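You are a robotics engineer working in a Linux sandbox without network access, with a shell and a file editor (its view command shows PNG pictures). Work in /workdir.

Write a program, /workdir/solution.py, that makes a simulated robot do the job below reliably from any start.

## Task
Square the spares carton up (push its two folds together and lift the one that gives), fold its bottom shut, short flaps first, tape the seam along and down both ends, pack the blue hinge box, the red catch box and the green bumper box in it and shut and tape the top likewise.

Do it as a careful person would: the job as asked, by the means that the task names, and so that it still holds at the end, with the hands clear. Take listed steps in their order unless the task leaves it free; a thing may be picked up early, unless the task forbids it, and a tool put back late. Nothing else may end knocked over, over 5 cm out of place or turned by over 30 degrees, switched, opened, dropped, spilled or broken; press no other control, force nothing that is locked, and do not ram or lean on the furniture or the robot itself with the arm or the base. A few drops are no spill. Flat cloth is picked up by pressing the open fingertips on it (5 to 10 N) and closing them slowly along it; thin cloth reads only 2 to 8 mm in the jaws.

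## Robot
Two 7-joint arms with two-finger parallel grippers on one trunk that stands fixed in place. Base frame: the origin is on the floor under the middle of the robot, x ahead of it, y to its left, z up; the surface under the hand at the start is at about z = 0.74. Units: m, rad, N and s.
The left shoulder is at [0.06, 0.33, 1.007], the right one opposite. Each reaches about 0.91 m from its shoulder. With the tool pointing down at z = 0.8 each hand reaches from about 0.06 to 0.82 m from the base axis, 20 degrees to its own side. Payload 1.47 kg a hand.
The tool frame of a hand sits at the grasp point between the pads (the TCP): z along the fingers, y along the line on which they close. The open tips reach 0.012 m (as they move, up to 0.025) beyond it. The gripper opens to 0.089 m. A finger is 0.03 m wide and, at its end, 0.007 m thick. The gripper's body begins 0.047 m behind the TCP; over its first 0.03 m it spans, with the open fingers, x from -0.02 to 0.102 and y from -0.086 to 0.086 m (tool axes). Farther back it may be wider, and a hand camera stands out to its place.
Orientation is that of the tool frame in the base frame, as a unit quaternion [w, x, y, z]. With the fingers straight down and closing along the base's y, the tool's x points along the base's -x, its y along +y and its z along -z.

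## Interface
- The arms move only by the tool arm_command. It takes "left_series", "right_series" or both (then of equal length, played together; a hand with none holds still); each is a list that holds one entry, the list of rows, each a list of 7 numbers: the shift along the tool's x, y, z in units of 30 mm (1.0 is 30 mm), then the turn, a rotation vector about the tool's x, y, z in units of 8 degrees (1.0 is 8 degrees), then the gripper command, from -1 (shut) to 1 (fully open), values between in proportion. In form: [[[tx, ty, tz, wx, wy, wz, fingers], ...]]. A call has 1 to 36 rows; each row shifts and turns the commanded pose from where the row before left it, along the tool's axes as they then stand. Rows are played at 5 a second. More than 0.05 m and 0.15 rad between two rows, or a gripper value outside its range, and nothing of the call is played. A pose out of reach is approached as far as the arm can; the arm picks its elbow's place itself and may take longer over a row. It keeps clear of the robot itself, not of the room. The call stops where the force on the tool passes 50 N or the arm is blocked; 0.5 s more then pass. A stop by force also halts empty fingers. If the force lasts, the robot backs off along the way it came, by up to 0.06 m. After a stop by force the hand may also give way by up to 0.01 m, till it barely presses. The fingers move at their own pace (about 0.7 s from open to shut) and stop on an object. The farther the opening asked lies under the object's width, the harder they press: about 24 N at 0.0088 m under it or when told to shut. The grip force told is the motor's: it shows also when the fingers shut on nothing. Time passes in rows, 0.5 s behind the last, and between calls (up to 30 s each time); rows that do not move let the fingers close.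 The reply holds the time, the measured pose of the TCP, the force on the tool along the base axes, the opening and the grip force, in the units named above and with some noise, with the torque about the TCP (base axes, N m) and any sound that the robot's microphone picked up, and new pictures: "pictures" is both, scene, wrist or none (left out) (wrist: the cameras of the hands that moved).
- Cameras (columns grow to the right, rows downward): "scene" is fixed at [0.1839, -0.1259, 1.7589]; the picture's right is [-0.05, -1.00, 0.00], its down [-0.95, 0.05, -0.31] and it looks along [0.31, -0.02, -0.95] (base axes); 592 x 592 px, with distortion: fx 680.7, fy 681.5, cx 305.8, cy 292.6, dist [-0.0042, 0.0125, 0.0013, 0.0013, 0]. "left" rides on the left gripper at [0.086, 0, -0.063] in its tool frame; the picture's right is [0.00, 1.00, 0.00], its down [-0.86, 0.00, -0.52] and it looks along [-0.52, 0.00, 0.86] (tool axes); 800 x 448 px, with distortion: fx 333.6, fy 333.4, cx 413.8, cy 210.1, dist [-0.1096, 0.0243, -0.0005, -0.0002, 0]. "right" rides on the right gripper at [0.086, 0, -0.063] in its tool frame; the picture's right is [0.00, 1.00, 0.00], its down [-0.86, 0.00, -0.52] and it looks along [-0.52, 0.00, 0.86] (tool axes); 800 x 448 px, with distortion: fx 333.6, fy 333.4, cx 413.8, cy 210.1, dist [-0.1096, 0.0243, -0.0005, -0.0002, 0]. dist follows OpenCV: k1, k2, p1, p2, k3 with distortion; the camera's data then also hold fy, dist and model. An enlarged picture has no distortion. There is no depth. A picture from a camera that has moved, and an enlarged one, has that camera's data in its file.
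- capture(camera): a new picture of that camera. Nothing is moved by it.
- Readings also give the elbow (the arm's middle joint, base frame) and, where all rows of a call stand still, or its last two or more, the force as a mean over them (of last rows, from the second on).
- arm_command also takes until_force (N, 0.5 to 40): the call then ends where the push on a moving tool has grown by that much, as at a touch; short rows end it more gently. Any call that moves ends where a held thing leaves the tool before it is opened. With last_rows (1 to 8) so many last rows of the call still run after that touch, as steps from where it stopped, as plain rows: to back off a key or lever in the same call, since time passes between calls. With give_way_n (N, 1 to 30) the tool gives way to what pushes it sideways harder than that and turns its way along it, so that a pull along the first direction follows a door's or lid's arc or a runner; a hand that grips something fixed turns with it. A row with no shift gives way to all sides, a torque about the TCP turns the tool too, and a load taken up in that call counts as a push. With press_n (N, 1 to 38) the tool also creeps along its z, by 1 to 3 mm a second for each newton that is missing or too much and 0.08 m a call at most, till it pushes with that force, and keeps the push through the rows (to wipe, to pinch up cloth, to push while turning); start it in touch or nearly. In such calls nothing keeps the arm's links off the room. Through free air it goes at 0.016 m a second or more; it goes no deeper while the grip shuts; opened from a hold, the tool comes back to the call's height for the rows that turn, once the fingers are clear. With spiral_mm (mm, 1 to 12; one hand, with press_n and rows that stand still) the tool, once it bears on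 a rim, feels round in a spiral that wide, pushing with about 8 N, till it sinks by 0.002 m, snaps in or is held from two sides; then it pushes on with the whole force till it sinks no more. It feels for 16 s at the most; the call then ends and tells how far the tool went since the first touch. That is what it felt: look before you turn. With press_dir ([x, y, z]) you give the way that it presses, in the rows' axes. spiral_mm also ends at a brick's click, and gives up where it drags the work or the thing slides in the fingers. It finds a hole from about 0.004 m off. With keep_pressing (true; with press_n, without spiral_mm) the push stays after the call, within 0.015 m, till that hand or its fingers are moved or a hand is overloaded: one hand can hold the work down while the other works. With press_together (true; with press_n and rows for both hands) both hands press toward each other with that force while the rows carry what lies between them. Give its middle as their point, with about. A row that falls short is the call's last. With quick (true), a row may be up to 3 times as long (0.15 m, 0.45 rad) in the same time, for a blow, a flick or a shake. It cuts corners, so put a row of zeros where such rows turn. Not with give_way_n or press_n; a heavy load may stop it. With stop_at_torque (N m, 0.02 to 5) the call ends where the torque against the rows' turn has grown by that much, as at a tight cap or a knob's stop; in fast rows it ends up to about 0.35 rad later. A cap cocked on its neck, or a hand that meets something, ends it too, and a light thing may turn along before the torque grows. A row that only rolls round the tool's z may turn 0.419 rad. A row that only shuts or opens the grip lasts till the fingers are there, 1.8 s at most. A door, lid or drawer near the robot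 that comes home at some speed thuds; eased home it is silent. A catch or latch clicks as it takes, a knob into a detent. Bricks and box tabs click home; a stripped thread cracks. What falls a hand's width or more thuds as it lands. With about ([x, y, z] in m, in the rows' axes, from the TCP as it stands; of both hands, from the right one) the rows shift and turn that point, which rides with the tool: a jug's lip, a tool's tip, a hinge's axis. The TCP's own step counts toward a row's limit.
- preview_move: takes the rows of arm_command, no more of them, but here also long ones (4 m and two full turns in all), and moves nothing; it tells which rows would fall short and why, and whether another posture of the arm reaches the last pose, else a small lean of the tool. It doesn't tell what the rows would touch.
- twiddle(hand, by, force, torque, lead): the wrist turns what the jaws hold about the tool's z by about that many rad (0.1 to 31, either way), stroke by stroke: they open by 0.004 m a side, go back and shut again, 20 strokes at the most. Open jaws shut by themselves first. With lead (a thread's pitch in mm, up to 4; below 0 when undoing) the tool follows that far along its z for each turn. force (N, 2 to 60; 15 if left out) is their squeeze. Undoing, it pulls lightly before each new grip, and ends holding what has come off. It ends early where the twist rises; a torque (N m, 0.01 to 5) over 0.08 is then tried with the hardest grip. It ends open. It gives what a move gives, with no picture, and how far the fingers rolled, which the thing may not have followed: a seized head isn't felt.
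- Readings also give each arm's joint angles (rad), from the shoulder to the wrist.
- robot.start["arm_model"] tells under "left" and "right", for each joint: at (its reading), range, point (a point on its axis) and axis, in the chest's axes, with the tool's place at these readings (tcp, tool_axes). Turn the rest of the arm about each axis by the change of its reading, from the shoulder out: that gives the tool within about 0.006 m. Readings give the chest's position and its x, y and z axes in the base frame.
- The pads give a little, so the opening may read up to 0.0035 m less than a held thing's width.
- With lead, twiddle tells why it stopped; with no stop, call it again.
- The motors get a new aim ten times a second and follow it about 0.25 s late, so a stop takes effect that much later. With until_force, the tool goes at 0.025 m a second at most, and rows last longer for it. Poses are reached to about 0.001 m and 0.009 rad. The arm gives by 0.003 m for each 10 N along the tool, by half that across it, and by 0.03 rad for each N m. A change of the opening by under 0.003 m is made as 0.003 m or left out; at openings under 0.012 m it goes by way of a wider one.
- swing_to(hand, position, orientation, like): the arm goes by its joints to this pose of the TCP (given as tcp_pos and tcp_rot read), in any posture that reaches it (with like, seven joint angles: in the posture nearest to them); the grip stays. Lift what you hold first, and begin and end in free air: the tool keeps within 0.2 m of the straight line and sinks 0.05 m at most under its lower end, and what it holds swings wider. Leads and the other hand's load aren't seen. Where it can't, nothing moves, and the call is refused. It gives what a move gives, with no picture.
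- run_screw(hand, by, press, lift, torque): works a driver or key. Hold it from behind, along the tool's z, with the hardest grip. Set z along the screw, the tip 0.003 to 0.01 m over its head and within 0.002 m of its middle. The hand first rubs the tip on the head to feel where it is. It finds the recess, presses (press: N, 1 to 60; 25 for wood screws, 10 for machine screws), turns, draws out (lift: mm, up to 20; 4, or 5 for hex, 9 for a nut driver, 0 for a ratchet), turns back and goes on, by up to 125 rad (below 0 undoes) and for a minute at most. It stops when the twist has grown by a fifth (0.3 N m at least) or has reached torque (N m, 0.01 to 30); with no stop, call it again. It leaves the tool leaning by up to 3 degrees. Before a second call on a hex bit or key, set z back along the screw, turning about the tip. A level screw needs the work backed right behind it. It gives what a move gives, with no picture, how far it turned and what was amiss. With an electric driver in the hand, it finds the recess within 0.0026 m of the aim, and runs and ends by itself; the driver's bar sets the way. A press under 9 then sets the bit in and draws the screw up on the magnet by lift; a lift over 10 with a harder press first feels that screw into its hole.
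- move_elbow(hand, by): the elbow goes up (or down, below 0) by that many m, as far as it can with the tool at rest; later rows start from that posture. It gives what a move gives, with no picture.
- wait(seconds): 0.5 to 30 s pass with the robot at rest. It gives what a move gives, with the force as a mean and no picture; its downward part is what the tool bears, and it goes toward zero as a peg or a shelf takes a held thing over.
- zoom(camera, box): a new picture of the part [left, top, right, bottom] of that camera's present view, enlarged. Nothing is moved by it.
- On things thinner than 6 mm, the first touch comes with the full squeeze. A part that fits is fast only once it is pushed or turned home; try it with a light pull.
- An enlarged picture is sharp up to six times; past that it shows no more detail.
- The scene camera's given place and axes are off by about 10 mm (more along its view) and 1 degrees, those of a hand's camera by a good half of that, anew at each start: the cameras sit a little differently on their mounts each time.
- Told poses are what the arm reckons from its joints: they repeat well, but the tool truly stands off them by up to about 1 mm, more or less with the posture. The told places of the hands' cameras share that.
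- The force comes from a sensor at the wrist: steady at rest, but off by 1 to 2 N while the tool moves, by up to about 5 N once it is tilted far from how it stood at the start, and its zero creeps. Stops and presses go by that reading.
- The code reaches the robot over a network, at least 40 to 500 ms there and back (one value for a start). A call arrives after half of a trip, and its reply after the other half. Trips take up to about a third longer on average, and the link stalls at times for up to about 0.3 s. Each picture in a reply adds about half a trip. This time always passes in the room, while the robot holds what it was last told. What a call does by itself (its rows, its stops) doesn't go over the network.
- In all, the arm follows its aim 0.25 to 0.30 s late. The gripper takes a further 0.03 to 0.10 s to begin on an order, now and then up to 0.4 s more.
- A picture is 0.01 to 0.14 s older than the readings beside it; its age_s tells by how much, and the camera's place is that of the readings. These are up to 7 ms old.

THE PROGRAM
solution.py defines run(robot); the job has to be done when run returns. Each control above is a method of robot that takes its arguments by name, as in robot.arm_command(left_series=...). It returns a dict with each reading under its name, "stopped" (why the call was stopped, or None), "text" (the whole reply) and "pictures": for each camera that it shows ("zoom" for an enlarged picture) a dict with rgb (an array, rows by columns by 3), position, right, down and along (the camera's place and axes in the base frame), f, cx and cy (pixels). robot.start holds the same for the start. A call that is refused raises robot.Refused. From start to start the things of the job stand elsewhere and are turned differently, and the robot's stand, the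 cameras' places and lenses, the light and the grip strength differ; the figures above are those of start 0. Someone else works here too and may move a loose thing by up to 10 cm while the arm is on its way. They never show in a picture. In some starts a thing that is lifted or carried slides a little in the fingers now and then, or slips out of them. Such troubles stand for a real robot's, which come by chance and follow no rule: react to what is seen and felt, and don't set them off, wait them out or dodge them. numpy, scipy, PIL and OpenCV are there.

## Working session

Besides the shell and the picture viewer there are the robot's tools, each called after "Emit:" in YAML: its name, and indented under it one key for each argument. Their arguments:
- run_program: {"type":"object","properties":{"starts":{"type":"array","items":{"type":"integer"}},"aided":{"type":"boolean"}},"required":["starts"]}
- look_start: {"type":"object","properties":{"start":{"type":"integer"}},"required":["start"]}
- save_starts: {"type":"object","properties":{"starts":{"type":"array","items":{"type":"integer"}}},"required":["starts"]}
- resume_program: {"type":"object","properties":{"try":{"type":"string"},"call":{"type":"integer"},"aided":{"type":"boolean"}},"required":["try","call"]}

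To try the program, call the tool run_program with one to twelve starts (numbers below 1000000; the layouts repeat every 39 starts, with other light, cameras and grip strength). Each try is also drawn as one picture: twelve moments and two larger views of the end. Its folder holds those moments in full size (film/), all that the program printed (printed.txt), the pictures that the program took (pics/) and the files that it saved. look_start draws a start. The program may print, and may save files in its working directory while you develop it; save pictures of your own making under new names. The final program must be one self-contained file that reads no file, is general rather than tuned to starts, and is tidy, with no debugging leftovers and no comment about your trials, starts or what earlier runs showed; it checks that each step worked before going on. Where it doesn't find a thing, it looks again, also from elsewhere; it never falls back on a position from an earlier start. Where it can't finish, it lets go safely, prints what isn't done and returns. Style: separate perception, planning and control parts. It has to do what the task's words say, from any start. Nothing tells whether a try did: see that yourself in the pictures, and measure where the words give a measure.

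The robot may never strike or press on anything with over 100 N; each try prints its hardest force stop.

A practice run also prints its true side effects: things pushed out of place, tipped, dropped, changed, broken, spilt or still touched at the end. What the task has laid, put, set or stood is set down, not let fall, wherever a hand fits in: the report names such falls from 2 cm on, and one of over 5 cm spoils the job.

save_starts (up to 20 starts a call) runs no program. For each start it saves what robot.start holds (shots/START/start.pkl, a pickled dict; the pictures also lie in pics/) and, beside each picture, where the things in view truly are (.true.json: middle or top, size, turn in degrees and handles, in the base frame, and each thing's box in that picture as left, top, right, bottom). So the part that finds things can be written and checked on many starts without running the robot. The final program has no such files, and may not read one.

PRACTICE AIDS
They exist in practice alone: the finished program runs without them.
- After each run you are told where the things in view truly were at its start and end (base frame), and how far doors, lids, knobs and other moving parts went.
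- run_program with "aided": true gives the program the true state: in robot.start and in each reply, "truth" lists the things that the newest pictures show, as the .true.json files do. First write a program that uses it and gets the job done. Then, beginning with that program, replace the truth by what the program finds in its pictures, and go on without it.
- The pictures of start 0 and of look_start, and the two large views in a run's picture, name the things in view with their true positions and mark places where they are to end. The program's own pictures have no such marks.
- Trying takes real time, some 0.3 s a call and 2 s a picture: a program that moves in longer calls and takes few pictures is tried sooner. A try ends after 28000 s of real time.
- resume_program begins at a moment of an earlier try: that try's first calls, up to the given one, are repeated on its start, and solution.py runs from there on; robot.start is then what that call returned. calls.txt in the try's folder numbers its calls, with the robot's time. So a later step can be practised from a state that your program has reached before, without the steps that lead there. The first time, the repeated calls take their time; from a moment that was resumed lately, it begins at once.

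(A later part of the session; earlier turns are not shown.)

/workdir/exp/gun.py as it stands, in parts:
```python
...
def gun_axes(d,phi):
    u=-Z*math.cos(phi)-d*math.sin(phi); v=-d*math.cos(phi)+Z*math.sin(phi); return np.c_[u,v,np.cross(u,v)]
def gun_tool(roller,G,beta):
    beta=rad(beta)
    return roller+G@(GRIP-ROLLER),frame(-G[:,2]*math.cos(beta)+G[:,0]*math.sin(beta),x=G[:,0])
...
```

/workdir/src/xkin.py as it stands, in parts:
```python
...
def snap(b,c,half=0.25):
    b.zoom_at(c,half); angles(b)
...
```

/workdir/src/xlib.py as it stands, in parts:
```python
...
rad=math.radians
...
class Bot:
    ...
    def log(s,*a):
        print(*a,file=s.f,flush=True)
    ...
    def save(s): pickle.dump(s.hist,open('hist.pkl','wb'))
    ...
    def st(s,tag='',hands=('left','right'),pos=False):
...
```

```bash
cd /workdir; cat src/xlib.py src/xkin.py
```

```text
import math, pickle, os, json
import numpy as np
import cv2
from scipy.spatial.transform import Rotation as Rot

def unit(v):
    v=np.asarray(v,float); return v/np.linalg.norm(v)
def rot(axis,ang): return Rot.from_rotvec(unit(axis)*ang).as_matrix()
X,Y,Z=np.eye(3)
rad=math.radians
def frame(z,x=None,y=None):
    z=unit(z)
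    if x is not None:
        x=np.asarray(x,float); x=unit(x-z*(x@z)); y=np.cross(z,x)
    else:
        y=np.asarray(y,float); y=unit(y-z*(y@z)); x=np.cross(y,z)
    return np.column_stack([x,y,z])
DOWN=frame(-Z,x=-X)
def qmat(q): return Rot.from_quat([q[1],q[2],q[3],q[0]]).as_matrix()
def mquat(R):
    q=Rot.from_matrix(R).as_quat(); return [float(q[3]),float(q[0]),float(q[1]),float(q[2])]
def rv(R): return Rot.from_matrix(R).as_rotvec()
def gcmd(gap): return float(np.clip(gap/0.0887*2-1,-1,1))
class Bot:
    def __init__(s,robot):
        s.r=robot; s.strict=True; s.again=True; s.f=open('log.txt','w'); s.n=0; s.hist=[]
        s.last=dict(robot.start); s.T={}
        s.cmd={h:s.meas(h) for h in ('left','right')}
        s.grip={h:(gcmd(s.last[h+'_finger_gap']) if s.last[h+'_gripper_force']<5 else -1.) for h in ('left','right')}
        s.take(robot.start,0)
        s.scene=robot.start['pictures'].get('scene') or s.cap('scene')['pictures']['scene']
    def log(s,*a):
        print(*a,file=s.f,flush=True)
    def take(s,r,inc=1):
        s.n+=inc
        s.last.update(r)
        for t in r.get('truth') or []: s.T[t['name']]=t
        s.hist.append({k:v for k,v in r.items() if k!='pictures'})
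        return r
    def save(s): pickle.dump(s.hist,open('hist.pkl','wb'))
    def meas(s,h): return np.array(s.last[h+'_tcp_pos']),qmat(s.last[h+'_tcp_rot'])
    def call(s,name,**k): return s.take(getattr(s.r,name)(**k))
    def st(s,tag='',hands=('left','right'),pos=False):
        o=f"[{s.n}] {tag}"
        for h in hands:
            p,R=s.meas(h); e=(p-s.cmd[h][0])*1000
            F=np.array(s.last[h+'_ft_force'])
            if getattr(s,'B',None) is not None: F=s.B.T@F; e=s.B.T@e
            o+=f" |{h[0]}"+(f" p{np.round(p,4).tolist()}" if pos else '')+(" e%.0f,%.0f,%.0f"%tuple(e) if abs(e).max()>1.5 else '')+" F %.1f,%.1f,%.1f"%tuple(F)
            if s.last[h+'_gripper_force']>3: o+=" g%.1f"%(s.last[h+'_finger_gap']*1000)
        s.log(o)
    def play(s,left=None,right=None,**k):
        """left/right: lists of (p,R,grip) one per row"""
        P={h:v for h,v in (('left',left),('right',right)) if v is not None}
        n=max(len(v) for v in P.values())
        for h in P: P[h]=list(P[h])+[P[h][-1]]*(n-len(P[h]))
        pics=k.pop('pictures','none')
        for i in range(0,n,36):
            a={}
            for h,v in P.items():
                p,R=s.cmd[h]; rows=[]
                for (q,S,g) in v[i:i+36]:
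                    g=s.grip[h] if g is None else g
                    rows.append([*map(float,R.T@(q-p)/0.03),*map(float,rv(R.T@S)/rad(8)),float(g)])
                    p,R=q,S; s.grip[h]=g
                a[h+'_series']=[rows]; s.cmd[h]=(p,R)
            r=s.call('arm_command',pictures=pics if i+36>=n else 'none',**a,**k)
            odd=[l for l in r['text'].split('\n') if not l.startswith(('left_','right_','chest','clock','left joints','right joints'))]
            if odd: s.log('   !!',' '.join(odd).replace('approached as far as the arm can','').replace('the force on the tool changed by as much as was asked','touch').split('; the commanded')[0][:200])
            short=any('out of reach' in l for l in odd)
            if short and s.strict: s.st('short'); s.save(); raise SystemExit
            if r['stopped'] or short or 'press_n' in k or 'give_way_n' in k:
                for h in P: s.cmd[h]=s.meas(h)
            if r['stopped'] and 'left the tool' in r['stopped'] and s.again:
                import re; j=int(re.search(r'row (\d+)',r['stopped']).group(1)); return s.play(**{h:v[i+j-1:] for h,v in P.items()},pictures=pics,**k)
            if r['stopped'] or short: break
        return r
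    def seg(s,a,b,n,g=None):
        w=rv(a[1].T@b[1])
        return [(a[0]+(b[0]-a[0])*i/n,a[1]@Rot.from_rotvec(w*i/n).as_matrix(),g) for i in range(1,n+1)]
    def go(s,left=None,right=None,v=0.2,w=0.6,hold=0,**k):
        """left/right: (p,R[,grip]) or list of them (same count)"""
        P={h:([t] if isinstance(t,tuple) else t) for h,t in (('left',left),('right',right)) if t is not None}
        out={h:[] for h in P}; cur={h:s.cmd[h] for h in P}
        for i in range(max(len(t) for t in P.values())):
            n=1; tg={}
            for h in P:
                t=P[h][min(i,len(P[h])-1)]
                p=cur[h][0] if t[0] is None else np.asarray(t[0],float); R=cur[h][1] if t[1] is None else t[1]
                tg[h]=(p,R,t[2] if len(t)>2 else None)
                n=max(n,math.ceil(np.linalg.norm(p-cur[h][0])/(v*.2)-1e-6),math.ceil(np.linalg.norm(rv(cur[h][1].T@R))/(w*.2)-1e-6))
            for h in P:
                out[h]+=s.seg(cur[h],tg[h],n,tg[h][2]); cur[h]=tg[h][:2]
        for h in P: out[h]+=[out[h][-1]]*hold
        return s.play(**out,**k)
    def setgrip(s,left=None,right=None,**k):
        return s.play(**{h:[(*s.cmd[h],g)] for h,g in (('left',left),('right',right)) if g is not None},**k)
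    def swing(s,h,p,R,like=None):
        k={} if like is None else {'like':[float(x) for x in like]}
        r=s.call('swing_to',hand=h,position=[float(x) for x in p],orientation=mquat(R),**k)
        s.cmd[h]=(np.array(p,float),R) if not r['stopped'] else s.meas(h)
        return r
    def cap(s,c): return s.call('capture',camera=c)
    def zoom_at(s,p,half,c='scene'):
        cam=s.scene
        d=np.asarray(p)-cam['position']; z=d@cam['along']
        u=cam['cx']+cam['f']*(d@cam['right'])/z; v=cam['cy']+cam['f']*(d@cam['down'])/z; k=half*cam['f']/z
        u=np.clip(u,k,592-k); v=np.clip(v,k,592-k)
        return s.call('zoom',camera=c,box=[int(u-k),int(v-k),int(u+k),int(v+k)])
def look_pose(cam_pos,target,up):
    """tool pose whose camera stands at cam_pos and looks at target; up = picture's up"""
    al=unit(np.asarray(target,float)-cam_pos); dn=-np.asarray(up,float); dn=unit(dn-al*(dn@al)); ri=np.cross(dn,al)
    C=np.column_stack([[0,1,0],unit([-0.857,0,-0.515]),unit([-0.515,0,0.857])])
    R=np.column_stack([ri,dn,al])@C.T
    return np.asarray(cam_pos,float)-R@np.array([0.086,0,-0.063]),R

# ---- kinematics
_P=np.array([[0,0,0],[0,0,0],[0,0,.293],[.0525,0,.293],[-.025,0,.6355],[-.025,0,.6355],[-.101,0,.7325]])
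_TCP=np.array([-.101,0,.8823]); _R0=np.diag([-1.,-1,1])
LO=np.array([-3.054,-2.024,-3.054,-0.052,-3.054,-1.658,-3.054]); HI=np.array([3.054,2.059,3.054,3.159,3.054,3.106,3.054])
SH={'left':np.array([.06,.33,1.007]),'right':np.array([.06,-.33,1.007])}
def fk(h,q):
    sg=-1 if h=='left' else 1
    R=np.eye(3); o=SH[h].copy(); prev=np.zeros(3); pts=np.empty((7,3)); ax=np.empty((7,3))
    for i in range(7):
        o=o+R@(_P[i]-prev); prev=_P[i]; pts[i]=o
        if i%2==0:
            c,s=math.cos(q[i]),sg*math.sin(q[i]); ax[i]=sg*R[:,2]; R=R@np.array([[c,-s,0],[s,c,0],[0,0,1]])
        else:
            c,s=math.cos(q[i]),math.sin(q[i]); ax[i]=R[:,1]; R=R@np.array([[c,0,s],[0,1,0],[-s,0,c]])
    return o+R@(_TCP-prev),R@_R0,pts,ax
def logR(R):
    v=np.array([R[2,1]-R[1,2],R[0,2]-R[2,0],R[1,0]-R[0,1]])*.5; s=math.sqrt(v@v); c=(R[0,0]+R[1,1]+R[2,2]-1)/2
    if s<1e-6: return v if c>0 else rv(R)
    return v*(math.atan2(s,c)/s)
def ik(h,p,R,q0,it=60,up=0.0):
    q=np.array(q0,float)
    for k in range(it):
        t,S,pts,ax=fk(h,q)
        e=np.r_[p-t,0.3*logR(R@S.T)]
        n=math.sqrt(e@e)
        if n<2e-4 and (not up or k>it*0.7): return q,n
        J=np.vstack([np.cross(ax,t-pts).T,0.3*ax.T])
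        Ji=J.T@np.linalg.inv(J@J.T+1e-4*np.eye(6))
        dq=Ji@(e*min(1,0.1/n))
        if up and k<it*0.7:
            g=np.zeros(7); g[:3]=np.cross(ax[:3],pts[3]-pts[:3])[:,2]*up
            g+=-2*np.maximum(0,q-(HI-.4))+2*np.maximum(0,LO+.4-q)
            dq+=(np.eye(7)-Ji@J)@g*0.5
        q=np.clip(q+dq*min(1,0.4/max(1e-9,abs(dq).max())),LO,HI)
    return q,n
def best_ik(h,p,R,tries=12,seed=0):
    rs=np.random.RandomState(seed); out=[]
    for i in range(tries):
        q0=np.array([0,.3,0,1.6,0,1.2,0])+rs.uniform(-1,1,7)*[1,.6,1,.5,2.5,1,2.8]
        q,n=ik(h,p,R,q0,80,up=1.0)
        if n<1e-3:
            pts=fk(h,q)[2]; out.append((min(0.5,np.minimum(q-LO,HI-q).min())+pts[3,2]-0.02*abs(q[[0,2,4]]).sum(),q))
    return max(out,key=lambda t:t[0])[1] if out else None
def sw(b,h,p,R):
    p=np.asarray(p,float); q=best_ik(h,p,R)
    try: b.swing(h,p,R,q)
    except b.r.Refused as e: b.log('REFUSED',e)
def angles(b):
    o=''
    for t in b.last.get('truth') or []:
        n=t['name'].replace('spares carton','').strip()
        if 'now' in t: o+=f" {''.join(w[:2] if i==0 else w[0] for i,w in enumerate(n.split()))}={t['now']:.0f}"
        elif n=='': o+=f" C{t['centre']} y{t['yaw']} t{t['tilt']}"
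    b.log('      ',o)
def snap(b,c,half=0.25):
    b.zoom_at(c,half); angles(b)
def lean(d,t):
    """tool pointing down, camera on the side -d, tip leading towards d by tilt t"""
    return frame(-Z*math.cos(t)+d*math.sin(t),x=-d)
def travel(b,lift=0.0,**T):
    k={a:T.pop(a) for a in list(T) if a not in ('left','right')}
    P={}
    for h,t in T.items():
        q0=np.array(b.last[h+'_joint angles']); p1=np.asarray(t[0],float); R1=t[1]; g=t[2] if len(t)>2 else None
        best=None
        for d5 in (0,1.5,-1.5):
          for q7 in (-2,0,2):
            s=q0.copy(); s[6]=q7; s[4]=np.clip(s[4]+d5,-3,3)
            q,n=ik(h,p1,R1,s,50,up=1.0)
            c=n*1e3+np.abs(q-q0)@[1,1,1,1,.7,.5,.2]-5*min(0.3,np.minimum(q-LO,HI-q).min())
            if best is None or c<best[0]: best=(c,q,n)
        if best[2]>1e-3: b.log('no ik',h,best[2])
        P[h]=(q0,best[1],b.cmd[h][0],p1,R1,g)
    n=2
    while True:
        out={}; ok=True
        for h,(q0,q1,p0,p1,R1,g) in P.items():
            rows=[]; pp,RR=b.cmd[h]
            for i in range(1,n+1):
                s=i/n; R=fk(h,q0+(q1-q0)*s)[1] if i<n else R1
                p=p0+(p1-p0)*s+Z*lift*math.sin(math.pi*s)
                if np.linalg.norm(p-pp)>0.045 or np.linalg.norm(logR(RR.T@R))>0.14: ok=False
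                rows.append((p,R,g)); pp,RR=p,R
            out[h]=rows
        if ok: break
        n=int(n*1.15)+1
    return b.play(**out,**k)
def main(robot):
    b=Bot(robot)
    try: go(b)
    except SystemExit:
        try: b.cap('scene')
        except Exception: pass
    b.save()
run=main
```

```bash
cd /workdir; for f in exp/c1.py exp/e2.py exp/e3.py exp/gun.py exp/e4.py tools/*; do echo "## $f"; [ -f $f ] && cat $f; done; cat shots/9/pics/*scene*.true.json 2>/dev/null | head -c 3500; ls shots/9 shots/9/pics
```

```text
## exp/c1.py
ex=rot(Z,rad(-78))@X; ey=np.cross(Z,ex); o=np.array([0.59,-0.112,0.74])
g=gcmd(0.05); tip=0.0232
def pose(d,x,z,t=0):   # the fingers' tip edge on side d stands at x,z
    R=lean(d,rad(t)); return (o+ex*x+Z*z-R@np.array([-0.015,0,tip]),R,g)
def tipxz(b,h):
    p,R=b.meas(h); q=p+R@np.array([-0.015,0,tip])-o; return "%.1f,%.1f"%(q@ex*1000,q[2]*1000)
L=lambda x,z,t=0:pose(ex,x,z,t); Rr=lambda x,z,t=0:pose(-ex,x,z,t)
## exp/e2.py
def go(b):
    c=b.T['spares carton']; ex=rot(Z,rad(c['yaw']))@X; ey=np.cross(Z,ex); o=np.array(c['centre']); o[2]=0.74
    g=gcmd(0.05); tip=0.0232
    def pose(d,x,z,t=0):   # the fingers' tip edge on side d stands at x,z
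        R=lean(d,t); return (o+ex*x+Z*z-R@np.array([-0.015,0,tip]),R,g)
    def tipz(h):
        p,R=b.meas(h); return round((p+R@np.array([-0.015,0,tip]))[2]*1000-740,1),round(math.degrees(math.acos(-R[2,2])),1)
    L=lambda x,z,t=0:pose(ex,x,z,t); Rr=lambda x,z,t=0:pose(-ex,x,z,t)
    b.B=np.c_[ex,ey,Z]; travel(b,left=L(-0.12,0.15),right=Rr(0.26,0.15))
    b.go(left=L(-0.12,0.01),right=Rr(0.26,0.01),hold=2)
    for tl,zl,tr,zr in ((4,.004,8,.0075),(4,.004,8,.006),(4,.005,8,.009)):
        tl,tr=rad(tl),rad(tr); b.log('--',zl,zr)
        b.go(left=L(-0.115,zl+.003,tl),right=Rr(0.255,zr+.003,tr),hold=1)
        b.go(left=L(-0.102,zl,tl),right=Rr(0.242,zr,tr),v=.05,hold=1)
        for d in (0.002,0.006,0.010,0.014,0.018,0.022):
            b.go(left=L(-0.1+d,zl,tl),right=Rr(0.24-d,zr,tr),v=.02,hold=3); b.st((d,tipz('left'),tipz('right')))
            if d>0.005 and b.last['right_ft_force'][1]>-4: break
        snap(b,o+ex*.07)
        if b.T['spares carton left wall']['now']>5: break
        b.go(left=L(-0.115,zl,tl),right=Rr(0.255,zr,tr),v=.05)
## exp/e3.py
def go(b):
    b.B=np.c_[ex,ey,Z]; b.grip={'left':g,'right':g}
    # lean the left hand well back
    b.go(left=L(-0.103,0.0,0)[:1]+(None,),v=.05)
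    def LL(t): 
        R=lean(ex,rad(t)); return (o+ex*-0.102+Z*.001-R@np.array([0.015,0,tip])-ex*.03*math.cos(rad(t)),R,g)
    b.go(left=[LL(t) for t in (10,20,30,45,60)],v=.05,hold=2); b.st(); snap(b,o+ex*.07+Z*.05)
    def C(a,s=0.12):
        a=rad(a); return Rr(0.1+s*math.cos(a)+.0035*math.sin(a),0.0035+s*math.sin(a)-0.0035*math.cos(a),max(8,math.degrees(a)-80))
    for amax in (100,120,140):
        b.go(right=[C(a) for a in range(70,amax+1,10)],v=.06,hold=2); b.st(amax); snap(b,o+ex*.07+Z*.05)
        b.go(right=[C(a) for a in range(amax,39,-10)],v=.06,hold=2); b.st(); snap(b,o+ex*.07+Z*.05)
## exp/gun.py
ROLLER=np.array([0.1415,-0.0505,0]); GRIP=np.array([-0.056,-0.017,0.004])
def gun_axes(d,phi):
    u=-Z*math.cos(phi)-d*math.sin(phi); v=-d*math.cos(phi)+Z*math.sin(phi); return np.c_[u,v,np.cross(u,v)]
def gun_tool(roller,G,beta):
    beta=rad(beta)
    return roller+G@(GRIP-ROLLER),frame(-G[:,2]*math.cos(beta)+G[:,0]*math.sin(beta),x=G[:,0])
def gunlog(b):
    t=b.T['red tape gun']; p,R=b.meas('right'); b.log('gun',t['centre'],t['yaw'],t['tilt'],t.get('handles'),np.round(R.T@(np.array(t['centre'])-p),4),np.round(R.T@(np.array(t['handles'][0])-p),4),b.last['right_moment'])
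## exp/e4.py
def go(b):
    b.B=np.eye(3)
    d=-np.array([0.974,-0.225,0]); c0=np.array([0.502,-0.116,0.7495+0.012])
    T=lambda x,z,phi:gun_tool(c0+d*x+Z*z,gun_axes(d,rad(phi)),38)
    b.go(left=[([0.48,-0.065,0.9],None),([0.45,0.25,0.95],None)])
    for phi,x0 in ((25,0.0),(-20,-0.05)):
        b.log('phi',phi)
        b.go(right=T(x0,0.015,phi),hold=1)
        for z in (0,-0.003,-0.006):
            b.go(right=T(x0,z,phi),v=.03,hold=3); b.st(z,['right'])
        for x in (0.01,0.03,0.05,0.08):
            b.go(right=T(x0+x,z,phi),v=.03,hold=3); b.st(x,['right'])
        b.go(right=T(x0+x,0.015,phi),v=.03,hold=3); b.st('up',['right'])
        b.go(right=T(x0+x+.05,0.015,phi),v=.03,hold=3); b.st('on',['right'])
        snap(b,c0+Z*.03,.16)
        if b.last['right_ft_force'][0]>1.2: break
## tools/b.sh
#!/bin/bash
cd /workdir; cat src/xlib.py src/xkin.py "$@" > solution.py; python3 -m py_compile solution.py && echo built
## tools/g.py
import json,sys,numpy as np
sys.path.insert(0,'/workdir/src')
from xlib import *
np.set_printoptions(precision=4,suppress=True)
def cam(f): return {k:(np.array(v) if isinstance(v,list) else v) for k,v in json.load(open(f)).items()}
def ray(c,u,v): return c['along']+c['right']*(u-c['cx'])/c['f']+c['down']*(v-c['cy'])/c['f']
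def hit(c,u,v,z):
    d=ray(c,u,v); return c['position']+d*(z-c['position'][2])/d[2]
def tri(*obs):
    A=np.zeros((3,3)); B=np.zeros(3)
    for c,u,v in obs:
        d=unit(ray(c,u,v)); M=np.eye(3)-np.outer(d,d); A+=M; B+=M@c['position']
    return np.linalg.solve(A,B)
## tools/k0.py
import pickle,numpy as np,sys
sys.path.insert(0,'src')
from xlib import *
np.set_printoptions(precision=4,suppress=True)
for s in (0,5):
  st=pickle.load(open(f'shots/{s}/start.pkl','rb'))
  print(st['chest position'],st['chest axes'])
  for h in ('left','right'):
    m=st['arm_model'][h]
    P=np.array(m['point']);A=np.array(m['axis']);p=np.array(m['tcp']);R=np.array(m['tool_axes']).T
    for i in range(7):
        Q=rot(A[i],-m['at'][i]); c=P[i].copy()
        P[i+1:]=(P[i+1:]-c)@Q.T+c; A[i+1:]=A[i+1:]@Q.T; p=Q@(p-c)+c; R=Q@R
    if s==0: print(h,'\n',np.c_[P,A],p,'\n',R)
for s in range(39):
  st=pickle.load(open(f'shots/{s}/start.pkl','rb'))
  print(s,st['chest position'],st['arm_model']['left']['point'][0],st['left_tcp_pos'],st['right_tcp_pos'],st['left_tcp_rot'],st['right_tcp_rot']) if s%4==0 else 0
## tools/l.sh
#!/bin/bash
# show log + montage of newest run
d=$(ls -dt /workdir/runs/*/ | head -1); cd $d; echo $d
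sed -E 's/ p=\[[^]]*\]//g; s/, /,/g' log.txt | cut -c1-${W:-220}; tail -5 printed.txt | cut -c1-300
python3 /workdir/tools/m.py ${1:-4} ${2:-400} $(ls pics/*zoom.png)
## tools/m.py
import sys,glob
from PIL import Image,ImageDraw
# montage: m.py cols width files...
cols=int(sys.argv[1]); w=int(sys.argv[2]); fs=sys.argv[3:]
ims=[Image.open(f).convert('RGB') for f in fs]
ims=[i.resize((w,int(i.height*w/i.width)),Image.LANCZOS) for i in ims]
rows=[ims[i:i+cols] for i in range(0,len(ims),cols)]
H=sum(max(i.height for i in r) for r in rows)
W=Image.new('RGB',(w*cols,H)); y=0; d=ImageDraw.Draw(W); k=0
for r in rows:
    for j,i in enumerate(r):
        W.paste(i,(j*w,y)); d.text((j*w+3,y+2),fs[k].split('/')[-1][:-4],fill=(255,255,0),stroke_width=1,stroke_fill=(0,0,0)); k+=1
    y+=max(i.height for i in r)
W.save('/workdir/out/m.png')
## tools/t1.py
exec(open('/workdir/src/xlib.py').read()+open('/workdir/src/xkin.py').read()+open('/workdir/exp/gun.py').read())
np.set_printoptions(precision=2,suppress=True,linewidth=200)
for sx in (1,-1):
  for yaw in (180,135):
    d=rot(Z,rad(yaw))@X; c=np.array([0.52,-0.05,0.9])
    G=rot(Z,rad(12)); p,R=gun_tool(np.array([0.519,-0.529,0.769])+G@ROLLER,G,sx)
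    q=best_ik('right',p,R); print(sx,yaw,'pick',q)
    for s,phi,dz in ((-.115,0,-.05),(0,30,.01),(.115,70,-.05)):
        p,R=gun_tool(c+d*s+Z*dz,gun_axes(d,rad(phi)),sx); q=best_ik('right',p,R)
        print('   ',p,q,None if q is None else fk('right',q)[2][[3,5]].ravel())
{"time_s": 0.0, "things": [{"name": "spares carton", "centre": [0.493, -0.142, 0.742], "size": [0.2, 0.101, 0.004], "yaw": -103.0, "tilt": 0, "foot_top_z": [0.74, 0.743]}, {"name": "blue hinge box", "centre": [0.655, -0.009, 0.758], "size": [0.095, 0.052, 0.036], "yaw": 171.0, "tilt": 0, "foot_top_z": [0.74, 0.776], "box": [219, 201, 257, 259]}, {"name": "spares carton inside", "top": [0.449, -0.133, 0.813], "size": [0.188, 0.128], "yaw": -103.0}, {"name": "red catch box", "centre": [0.554, 0.225, 0.759], "size": [0.075, 0.048, 0.038], "yaw": 161.0, "tilt": 0, "foot_top_z": [0.74, 0.778], "box": [92, 257, 132, 294]}, {"name": "green bumper box", "centre": [0.719, -0.149, 0.754], "size": [0.06, 0.04, 0.028], "yaw": -158.0, "tilt": 0, "foot_top_z": [0.74, 0.768], "box": [298, 179, 330, 219]}, {"name": "spares carton back top flap", "centre": [0.546, -0.298, 0.751], "handles": [[0.573, -0.304, 0.751]], "moves": "turns", "axis": [0.22, 0.98, 0.0], "pivot": [0.512, -0.29, 0.751], "now": 0.0, "shut_open": [90.0, 0.0], "box": [338, 260, 448, 320]}, {"name": "spares carton back wall", "centre": [0.462, -0.279, 0.751], "moves": "turns", "axis": [-0.98, 0.22, 0.0], "pivot": [0.44, -0.376, 0.749], "now": 178.0, "shut_open": [90.0, 0.0], "box": [323, 296, 445, 378]}, {"name": "spares carton back bottom flap", "centre": [0.378, -0.26, 0.751], "handles": [[0.344, -0.285, 0.751]], "moves": "turns", "axis": [-0.22, -0.98, 0.0], "pivot": [0.413, -0.268, 0.751], "now": 0.0, "shut_open": [90.0, 0.0], "box": [317, 351,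 433, 416]}, {"name": "red tape gun", "centre": [0.519, -0.529, 0.769], "size": [0.307, 0.125, 0.058], "yaw": 12.0, "tilt": 0, "foot_top_z": [0.74, 0.798], "handles": [[0.431, -0.565, 0.769]], "box": [541, 347, 569, 389]}, {"name": "spares carton front top flap", "centre": [0.577, -0.161, 0.742], "handles": [[0.604, -0.167, 0.742]], "moves": "turns", "axis": [-0.22, -0.98, 0.0], "pivot": [0.542, -0.153, 0.742], "now": 0.0, "shut_open": [90.0, 0.0], "box": [273, 244, 346, 297]}, {"name": "spares carton left top flap", "centre": [0.58, -0.131, 0.748], "handles": [[0.607, -0.137, 0.748]], "moves": "turns", "axis": [0.22, 0.98, -0.03], "pivot": [0.545, -0.123, 0.748], "now": 0.0, "shut_open": [90.0, 0.0], "box": [264, 246, 343, 298]}, {"name": "spares carton left wall", "centre": [0.5, -0.113, 0.748], "moves": "turns", "axis": [-0.98, 0.22, 0.0], "pivot": [0.484, -0.181, 0.749], "now": 2.0, "shut_open": [90.0, 0.0], "box": [249, 281, 336, 349]}, {"name": "spares carton front bottom flap", "centre": [0.409, -0.123, 0.742], "handles": [[0.389, -0.086, 0.742]], "moves": "turns", "axis": [0.22, 0.98, 0.0], "pivot": [0.443, -0.131, 0.742], "now": 0.0, "shut_open": [90.0, 0.0], "box": [240, 351, 343, 397]}, {"name": "spares carton left bottom flap", "centre": [0.419, -0.095, 0.748], "handles": [[0.388, -0.111, 0.749]], "moves": "turns", "axis": [-0.22, -0.98, 0.03], "pivot": [0.454, -0.103, 0.748], "now": 0.0, "shut_open": [90.0, 0.0], "box": [241, 331, 323, 387]}]}shots/9:
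pics
start.pkl

shots/9/pics:
000_left.json
000_left.png
000_left.true.json
000_right.json
000_right.png
000_right.true.json
000_scene.json
000_scene.png
000_scene.true.json
```

View /workdir/start0/pics/000_scene.png

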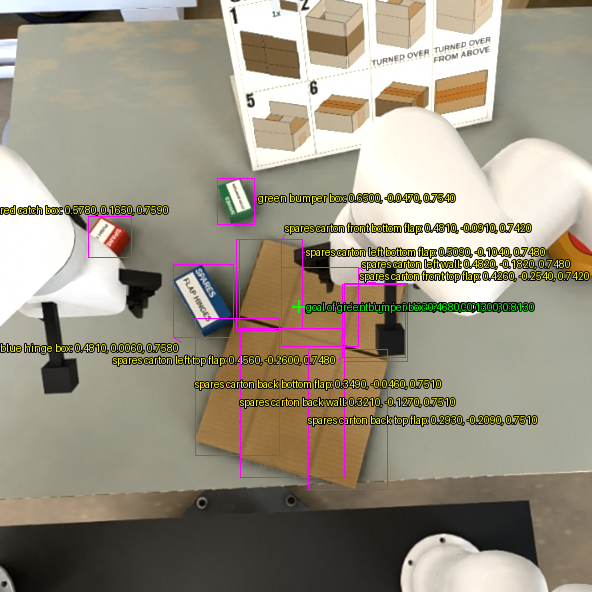

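```bash
cd /workdir; for d in runs/*/; do echo $d $(ls $d/pics 2>/dev/null| grep png | tr '\n' ' ' | cut -c1-400); done; ls out pics
```

```text
runs/003_start1/ 000_left.png 000_right.png 000_scene.png 001_zoom.png 002_zoom.png 003_zoom.png 004_zoom.png 005_zoom.png
runs/004_start1/ 000_left.png 000_right.png 000_scene.png 001_left.png 001_right.png 001_scene.png 002_right.png 003_right.png 004_right.png 005_right.png 007_right.png 011_left.png 011_scene.png 013_left.png 016_left.png 019_left.png
runs/005_start9/ 000_left.png 000_right.png 000_scene.png 001_right.png 006_zoom.png 011_zoom.png 016_zoom.png 021_zoom.png 025_zoom.png 031_zoom.png 036_zoom.png 038_zoom.png 041_zoom.png 045_zoom.png
runs/006_start1/ 000_left.png 000_right.png 000_scene.png 010_zoom.png 016_zoom.png 021_zoom.png 023_zoom.png 025_zoom.png 027_zoom.png 030_zoom.png 032_zoom.png 034_zoom.png 036_zoom.png 039_zoom.png
runs/007_start1/ 000_left.png 000_right.png 000_scene.png 011_zoom.png 018_zoom.png 023_zoom.png 025_zoom.png 027_zoom.png 030_zoom.png 032_zoom.png 034_zoom.png 037_zoom.png 039_zoom.png 042_zoom.png
runs/008_start1/ 000_left.png 000_right.png 000_scene.png 019_zoom.png 028_zoom.png 038_zoom.png 048_zoom.png
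runs/009_start1/ 000_left.png 000_right.png 000_scene.png 015_zoom.png 029_zoom.png 042_zoom.png
runs/010_start1/ 043_scene.png 046_zoom.png 049_zoom.png 051_zoom.png 055_zoom.png 057_zoom.png 060_zoom.png 062_zoom.png 065_zoom.png 067_zoom.png 070_zoom.png
runs/011_start1/ 062_scene.png 065_zoom.png 068_zoom.png 070_zoom.png 074_zoom.png 077_zoom.png 080_zoom.png 084_zoom.png
runs/012_start9/ 000_left.png 000_right.png 000_scene.png 007_right.png 008_right.png 011_right.png 014_zoom.png 015_left.png 028_zoom.png 029_left.png 034_zoom.png 035_left.png
runs/013_start9/ 000_left.png 000_right.png 000_scene.png 007_right.png 008_right.png 009_right.png 012_right.png 015_zoom.png 028_zoom.png 033_zoom.png
runs/014_start9/ 016_scene.png 030_zoom.png 043_zoom.png 056_zoom.png
runs/015_start9/ 017_scene.png 033_zoom.png 047_zoom.png
out:
all.png
m.png

pics:
```

```bash
cd /workdir; python3 tools/m.py 2 760 runs/004_start1/002_right.png runs/004_start1/003_right.png 2>/dev/null; python3 tools/m.py 2 760 runs/004_start1/pics/00{2,3,4,5,7}_right.png runs/004_start1/pics/019_left.png
```

```text
(no output)
```

View /workdir/out/m.png

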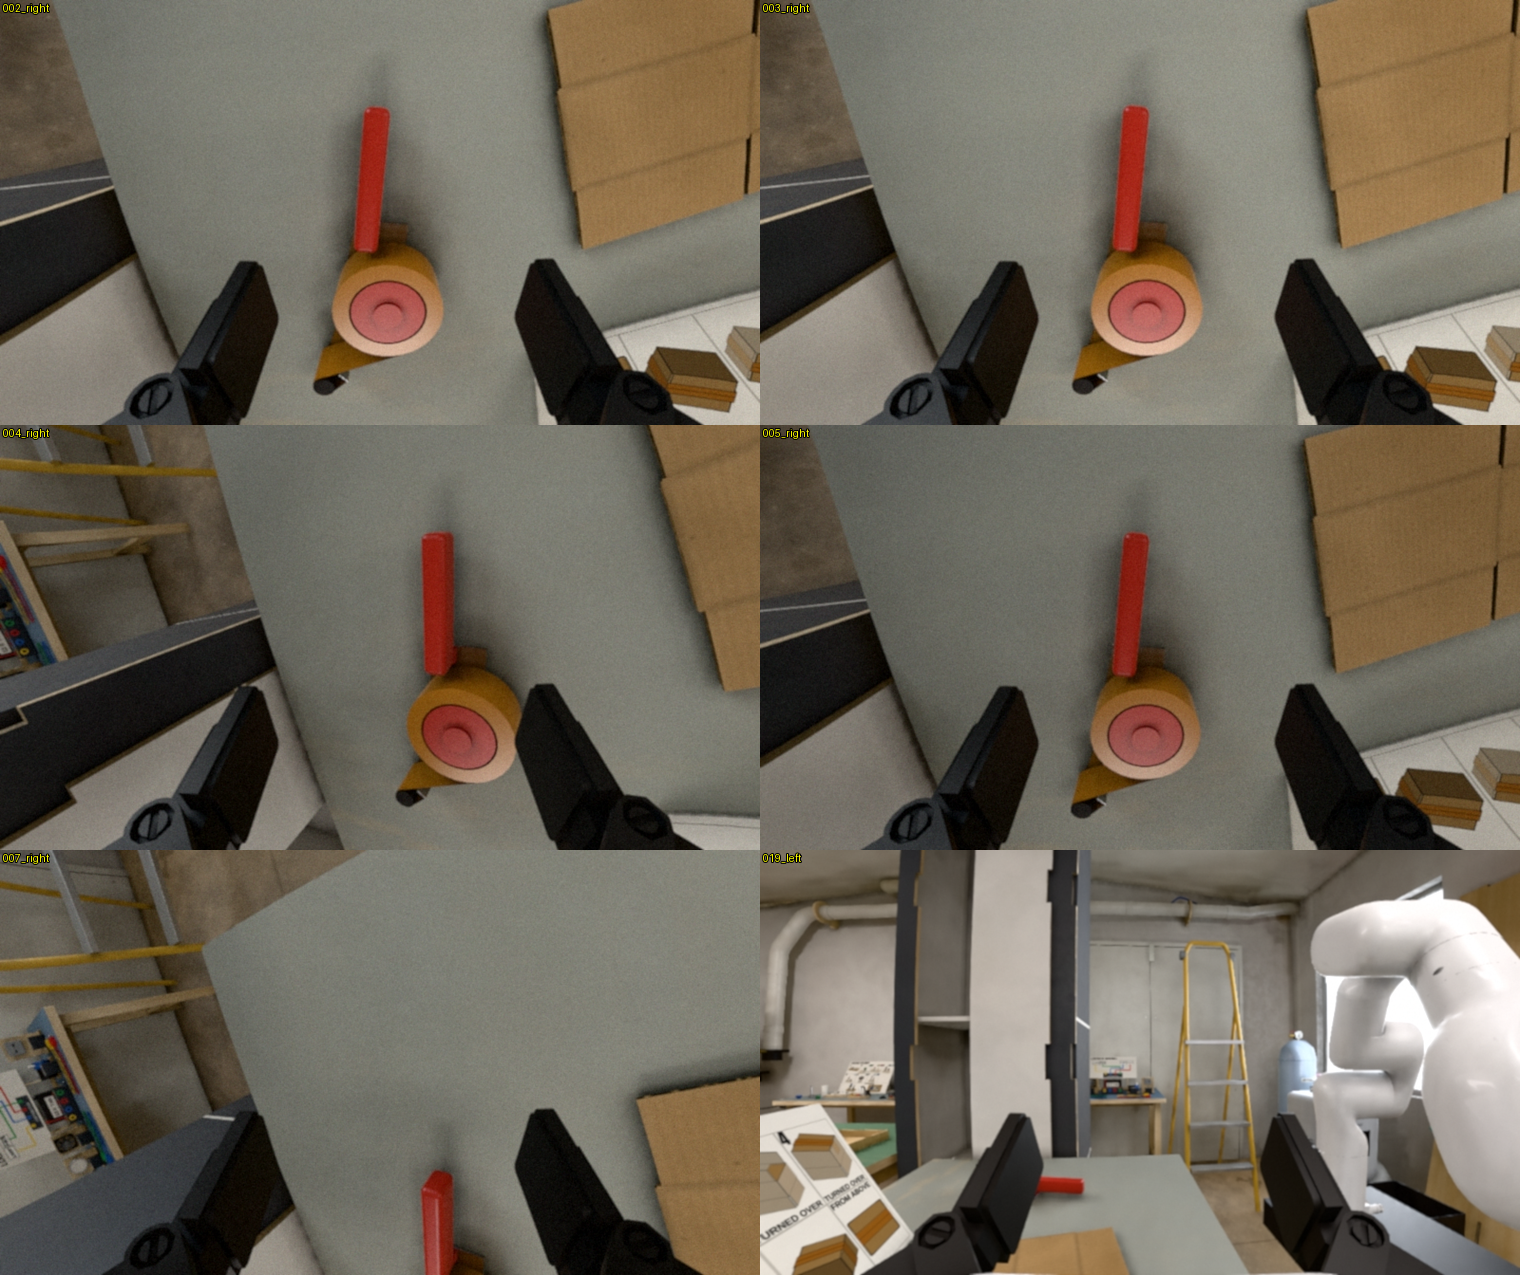

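```bash
cd /workdir; python3 - <<'E'
from PIL import Image
a=Image.open('runs/004_start1/pics/002_right.png').crop((300,210,500,440)).resize((700,805),Image.LANCZOS)
b=Image.open('runs/004_start1/pics/004_right.png').crop((390,210,590,440)).resize((700,805),Image.LANCZOS)
W=Image.new('RGB',(1400,805)); W.paste(a,(0,0)); W.paste(b,(700,0)); W.save('out/a.png')
E
python3 tools/m.py 3 520 runs/012_start9/pics/0{07_right,15_left,29_left,14_zoom,28_zoom,34_zoom}.png
```

```text
(no output)
```

View /workdir/out/a.png

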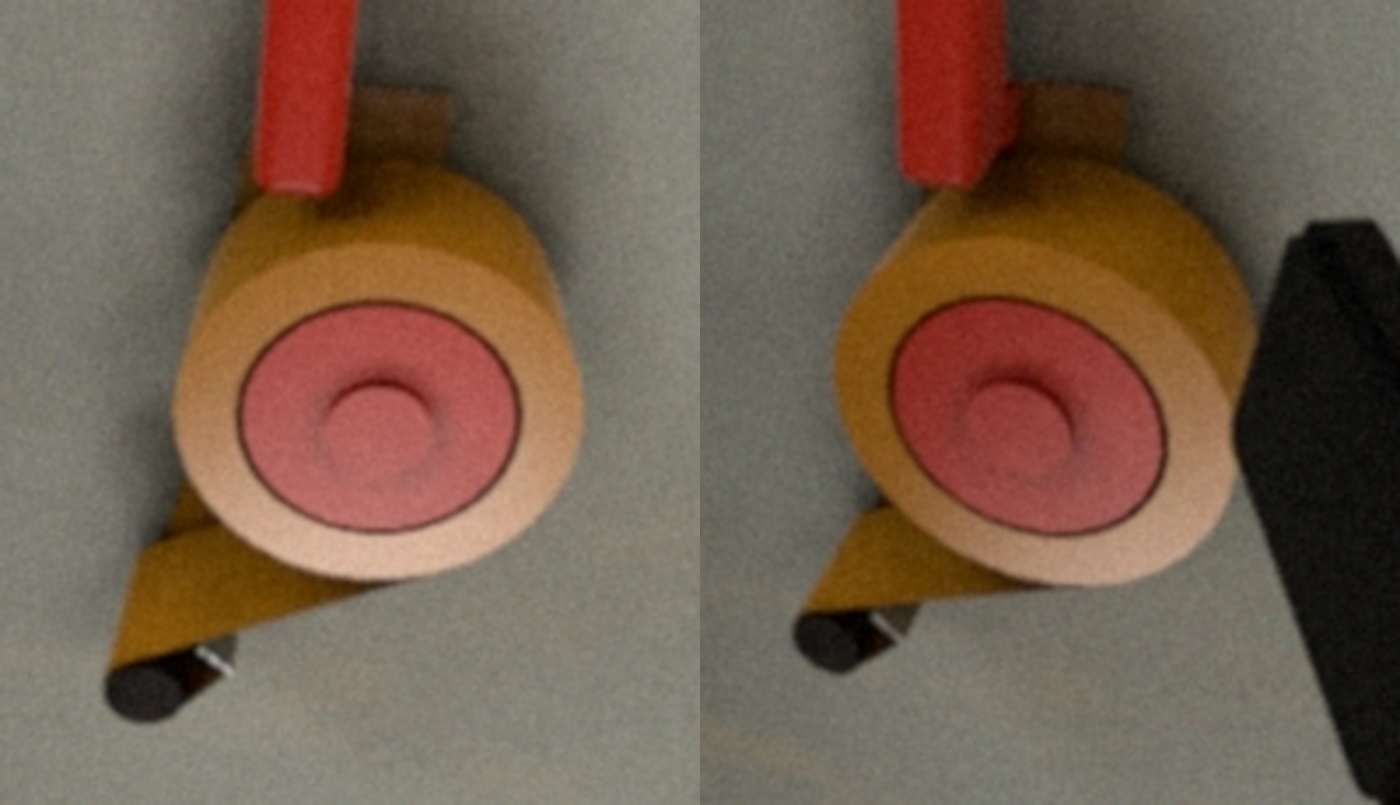

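View /workdir/out/m.png

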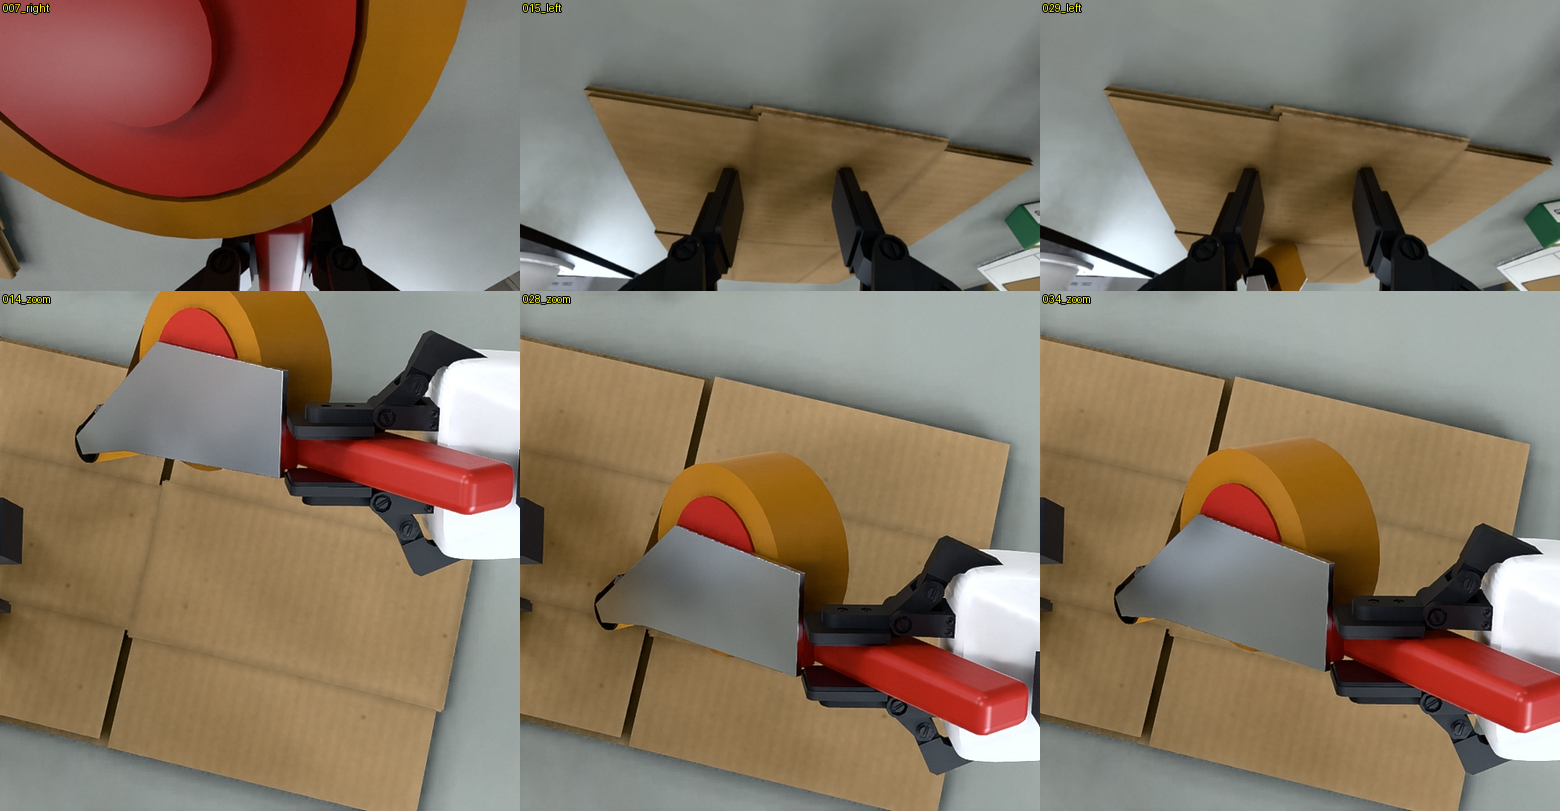

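```bash
cd /workdir; cat runs/015_start9/calls.txt | head -20; cat > exp/e4.py <<'E'
def go(b):
    b.B=np.eye(3)
    d=-np.array([0.974,-0.225,0]); c0=np.array([0.53,-0.122,0.7495+0.012])
    T=lambda x,z,phi:gun_tool(c0+d*x+Z*z,gun_axes(d,rad(phi)),38)
    b.go(left=[([0.48,-0.065,0.9],None),([0.45,0.25,0.95],None)])
    for phi,x0 in ((45,-0.02),(65,-0.04)):
        b.log('phi',phi)
        b.go(right=T(x0,0.015,phi),hold=1)
        for z in (0,-0.003,-0.006,-0.010):
            b.go(right=T(x0,z,phi),v=.03,hold=3); b.st(z,['right'])
        for x in (0.01,0.03,0.05):
            b.go(right=T(x0+x,z,phi),v=.03,hold=3); b.st(x,['right'])
        b.go(right=T(x0+x,0.015,phi),v=.03,hold=3); b.st('up',['right'])
        b.go(right=T(x0+x,0.045,phi),v=.03,hold=3); b.st('on',['right'])
        snap(b,c0+Z*.03,.16)
E
tools/b.sh exp/gun.py exp/e4.py
```

```text
1 8.1 s arm_command
2 9.7 s arm_command
3 12.3 s arm_command
4 13.7 s arm_command
5 15.1 s arm_command
6 18.0 s arm_command
7 21.2 s arm_command
8 26.0 s arm_command
9 27.8 s arm_command
10 30.9 s arm_command
11 31.1 s capture
12 34.6 s arm_command
13 36.8 s arm_command
14 38.8 s arm_command
15 40.4 s arm_command
16 42.0 s arm_command
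17 43.8 s arm_command
18 46.0 s arm_command
19 48.1 s arm_command
20 50.6 s arm_command
built
```

Emit:
resume_program:
  try: "015_start9"
  call: 10
  aided: true

```text
start 9: the program ran to its end; ended at 75 s after 24 calls; force stops 0; side effects: spares tape gun is still touched; picture: runs/016_start9/film.png
truly, at the start (base frame, m): spares carton middle [0.493, -0.142, 0.742], turned -103.0 degrees; blue hinge box middle [0.655, -0.009, 0.758], turned 171.0 degrees; spares carton inside top [0.449, -0.133, 0.813], turned -103.0 degrees; red catch box middle [0.554, 0.225, 0.759], turned 161.0 degrees; green bumper box middle [0.719, -0.149, 0.754], turned -158.0 degrees; spares carton back top flap middle [0.546, -0.298, 0.751], turned to 0.0 degrees (shut 90.0, open 0.0); spares carton back wall middle [0.462, -0.279, 0.751], turned to 178.0 degrees (shut 90.0, open 0.0); spares carton back bottom flap middle [0.378, -0.26, 0.751], turned to 0.0 degrees (shut 90.0, open 0.0); red tape gun middle [0.519, -0.529, 0.769], turned 12.0 degrees; spares carton front top flap middle [0.577, -0.161, 0.742], turned to 0.0 degrees (shut 90.0, open 0.0); spares carton left top flap middle [0.58, -0.131, 0.748], turned to 0.0 degrees (shut 90.0, open 0.0); spares carton left wall middle [0.5, -0.113, 0.748], turned to 2.0 degrees (shut 90.0, open 0.0); spares carton front bottom flap middle [0.409, -0.123, 0.742], turned to 0.0 degrees (shut 90.0, open 0.0); spares carton left bottom flap middle [0.419, -0.095, 0.748], turned to 0.0 degrees (shut 90.0, open 0.0)
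truly, at the end (base frame, m): spares carton middle [0.494, -0.144, 0.742], turned -103.0 degrees; blue hinge box middle [0.655, -0.009, 0.758], turned 171.0 degrees; spares carton inside top [0.45, -0.134, 0.813], turned -103.0 degrees; red catch box middle [0.554, 0.225, 0.759], turned 161.0 degrees; green bumper box middle [0.719, -0.149, 0.754], turned -158.0 degrees; red tape gun middle [0.416, -0.096, 0.914], turned -12.0 degrees; spares carton left bottom flap middle [0.42, -0.096, 0.748], turned to 0.3 degrees (shut 90.0, open 0.0); spares carton front bottom flap middle [0.409, -0.125, 0.742], turned to 0.0 degrees (shut 90.0, open 0.0); spares carton left wall middle [0.5, -0.114, 0.748], turned to 2.0 degrees (shut 90.0, open 0.0); spares carton back bottom flap middle [0.379, -0.261, 0.751], turned to 0.0 degrees (shut 90.0, open 0.0); spares carton back wall middle [0.463, -0.28, 0.751], turned to 178.0 degrees (shut 90.0, open 0.0); spares carton left top flap middle [0.581, -0.132, 0.748], turned to 0.3 degrees (shut 90.0, open 0.0); spares carton front top flap middle [0.578, -0.162, 0.742], turned to 0.0 degrees (shut 90.0, open 0.0); spares carton back top flap middle [0.548, -0.299, 0.751], turned to 0.0 degrees (shut 90.0, open 0.0)
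truly, parts that move: spares carton back top flap turns from 90 (shut) to 0 (open) degrees: 0 at the start, 0 to 0 on the way, 0 at the end; spares carton back wall turns from 90 (shut) to 0 (open) degrees: 178 at the start, 178 to 178 on the way, 178 at the end; spares carton back bottom flap turns from 90 (shut) to 0 (open) degrees: 0 at the start, 0 to 0 on the way, 0 at the end; spares carton front top flap turns from 90 (shut) to 0 (open) degrees: 0 at the start, 0 to 0 on the way, 0 at the end; spares carton left top flap turns from 90 (shut) to 0 (open) degrees: 0 at the start, 0 to 0.4 on the way, 0.3 at the end; spares carton left wall turns from 90 (shut) to 0 (open) degrees: 2 at the start, 2 to 2 on the way, 2 at the end; spares carton front bottom flap turns from 90 (shut) to 0 (open) degrees: 0 at the start, 0 to 0 on the way, 0 at the end; spares carton left bottom flap turns from 90 (shut) to 0 (open) degrees: 0 at the start, 0 to 0.3 on the way, 0.3 at the end
```

```bash
cd /workdir; tools/l.sh 2 500
```

```text
/workdir/runs/016_start9/
phi 45
[4] 0 |r F 0.2,0.0,-3.0 g21.8
[5] -0.003 |r e1,0,2 F -0.2,0.7,1.7 g21.8
[6] -0.006 |r e1,0,4 F -0.7,0.6,4.0 g21.8
[7] -0.01 |r e2,1,6 F -0.8,0.5,6.4 g21.8
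[8] 0.01 |r e2,-0,5 F 0.9,0.0,4.3 g21.8
[9] 0.03 |r e2,-1,5 F 0.6,0.0,4.5 g21.8
[10] 0.05 |r e2,0,5 F 1.2,-0.1,3.9 g21.8
[11] up |r F 0.2,0.0,-4.0 g21.8
[12] on |r F 0.2,-0.3,-4.1 g21.8
        C[0.494,-0.143,0.742] y-103.0 t0 lebf=0 frbf=0 lew=2 babf=0 letf=0 baw=178 frtf=0 batf=0
phi 65
[15] 0 |r F 0.0,0.1,-4.1 g21.8
[16] -0.003 |r e0,-0,2 F 0.3,0.2,-2.0 g21.8
[17] -0.006 |r e0,-0,2 F -0.2,0.4,1.0 g21.8
[18] -0.01 |r e0,-0,3 F -0.2,0.2,2.6 g21.8
[19] 0.01 |r e-0,-0,3 F 0.1,0.4,2.6 g21.8
[20] 0.03 |r e0,-1,3 F 0.1,-0.2,2.5 g21.8
[21] 0.05 |r e-0,-1,3 F 0.4,0.2,2.3 g21.8
[22] up |r F 0.3,-0.1,-4.2 g21.8
[23] on |r e-1,0,2 F 0.1,-0.1,-4.2 g21.8
        C[0.494,-0.144,0.742] y-103.0 t0 lebf=0 frbf=0 lew=2 babf=0 baw=178 letf=0 frtf=0 batf=0
```

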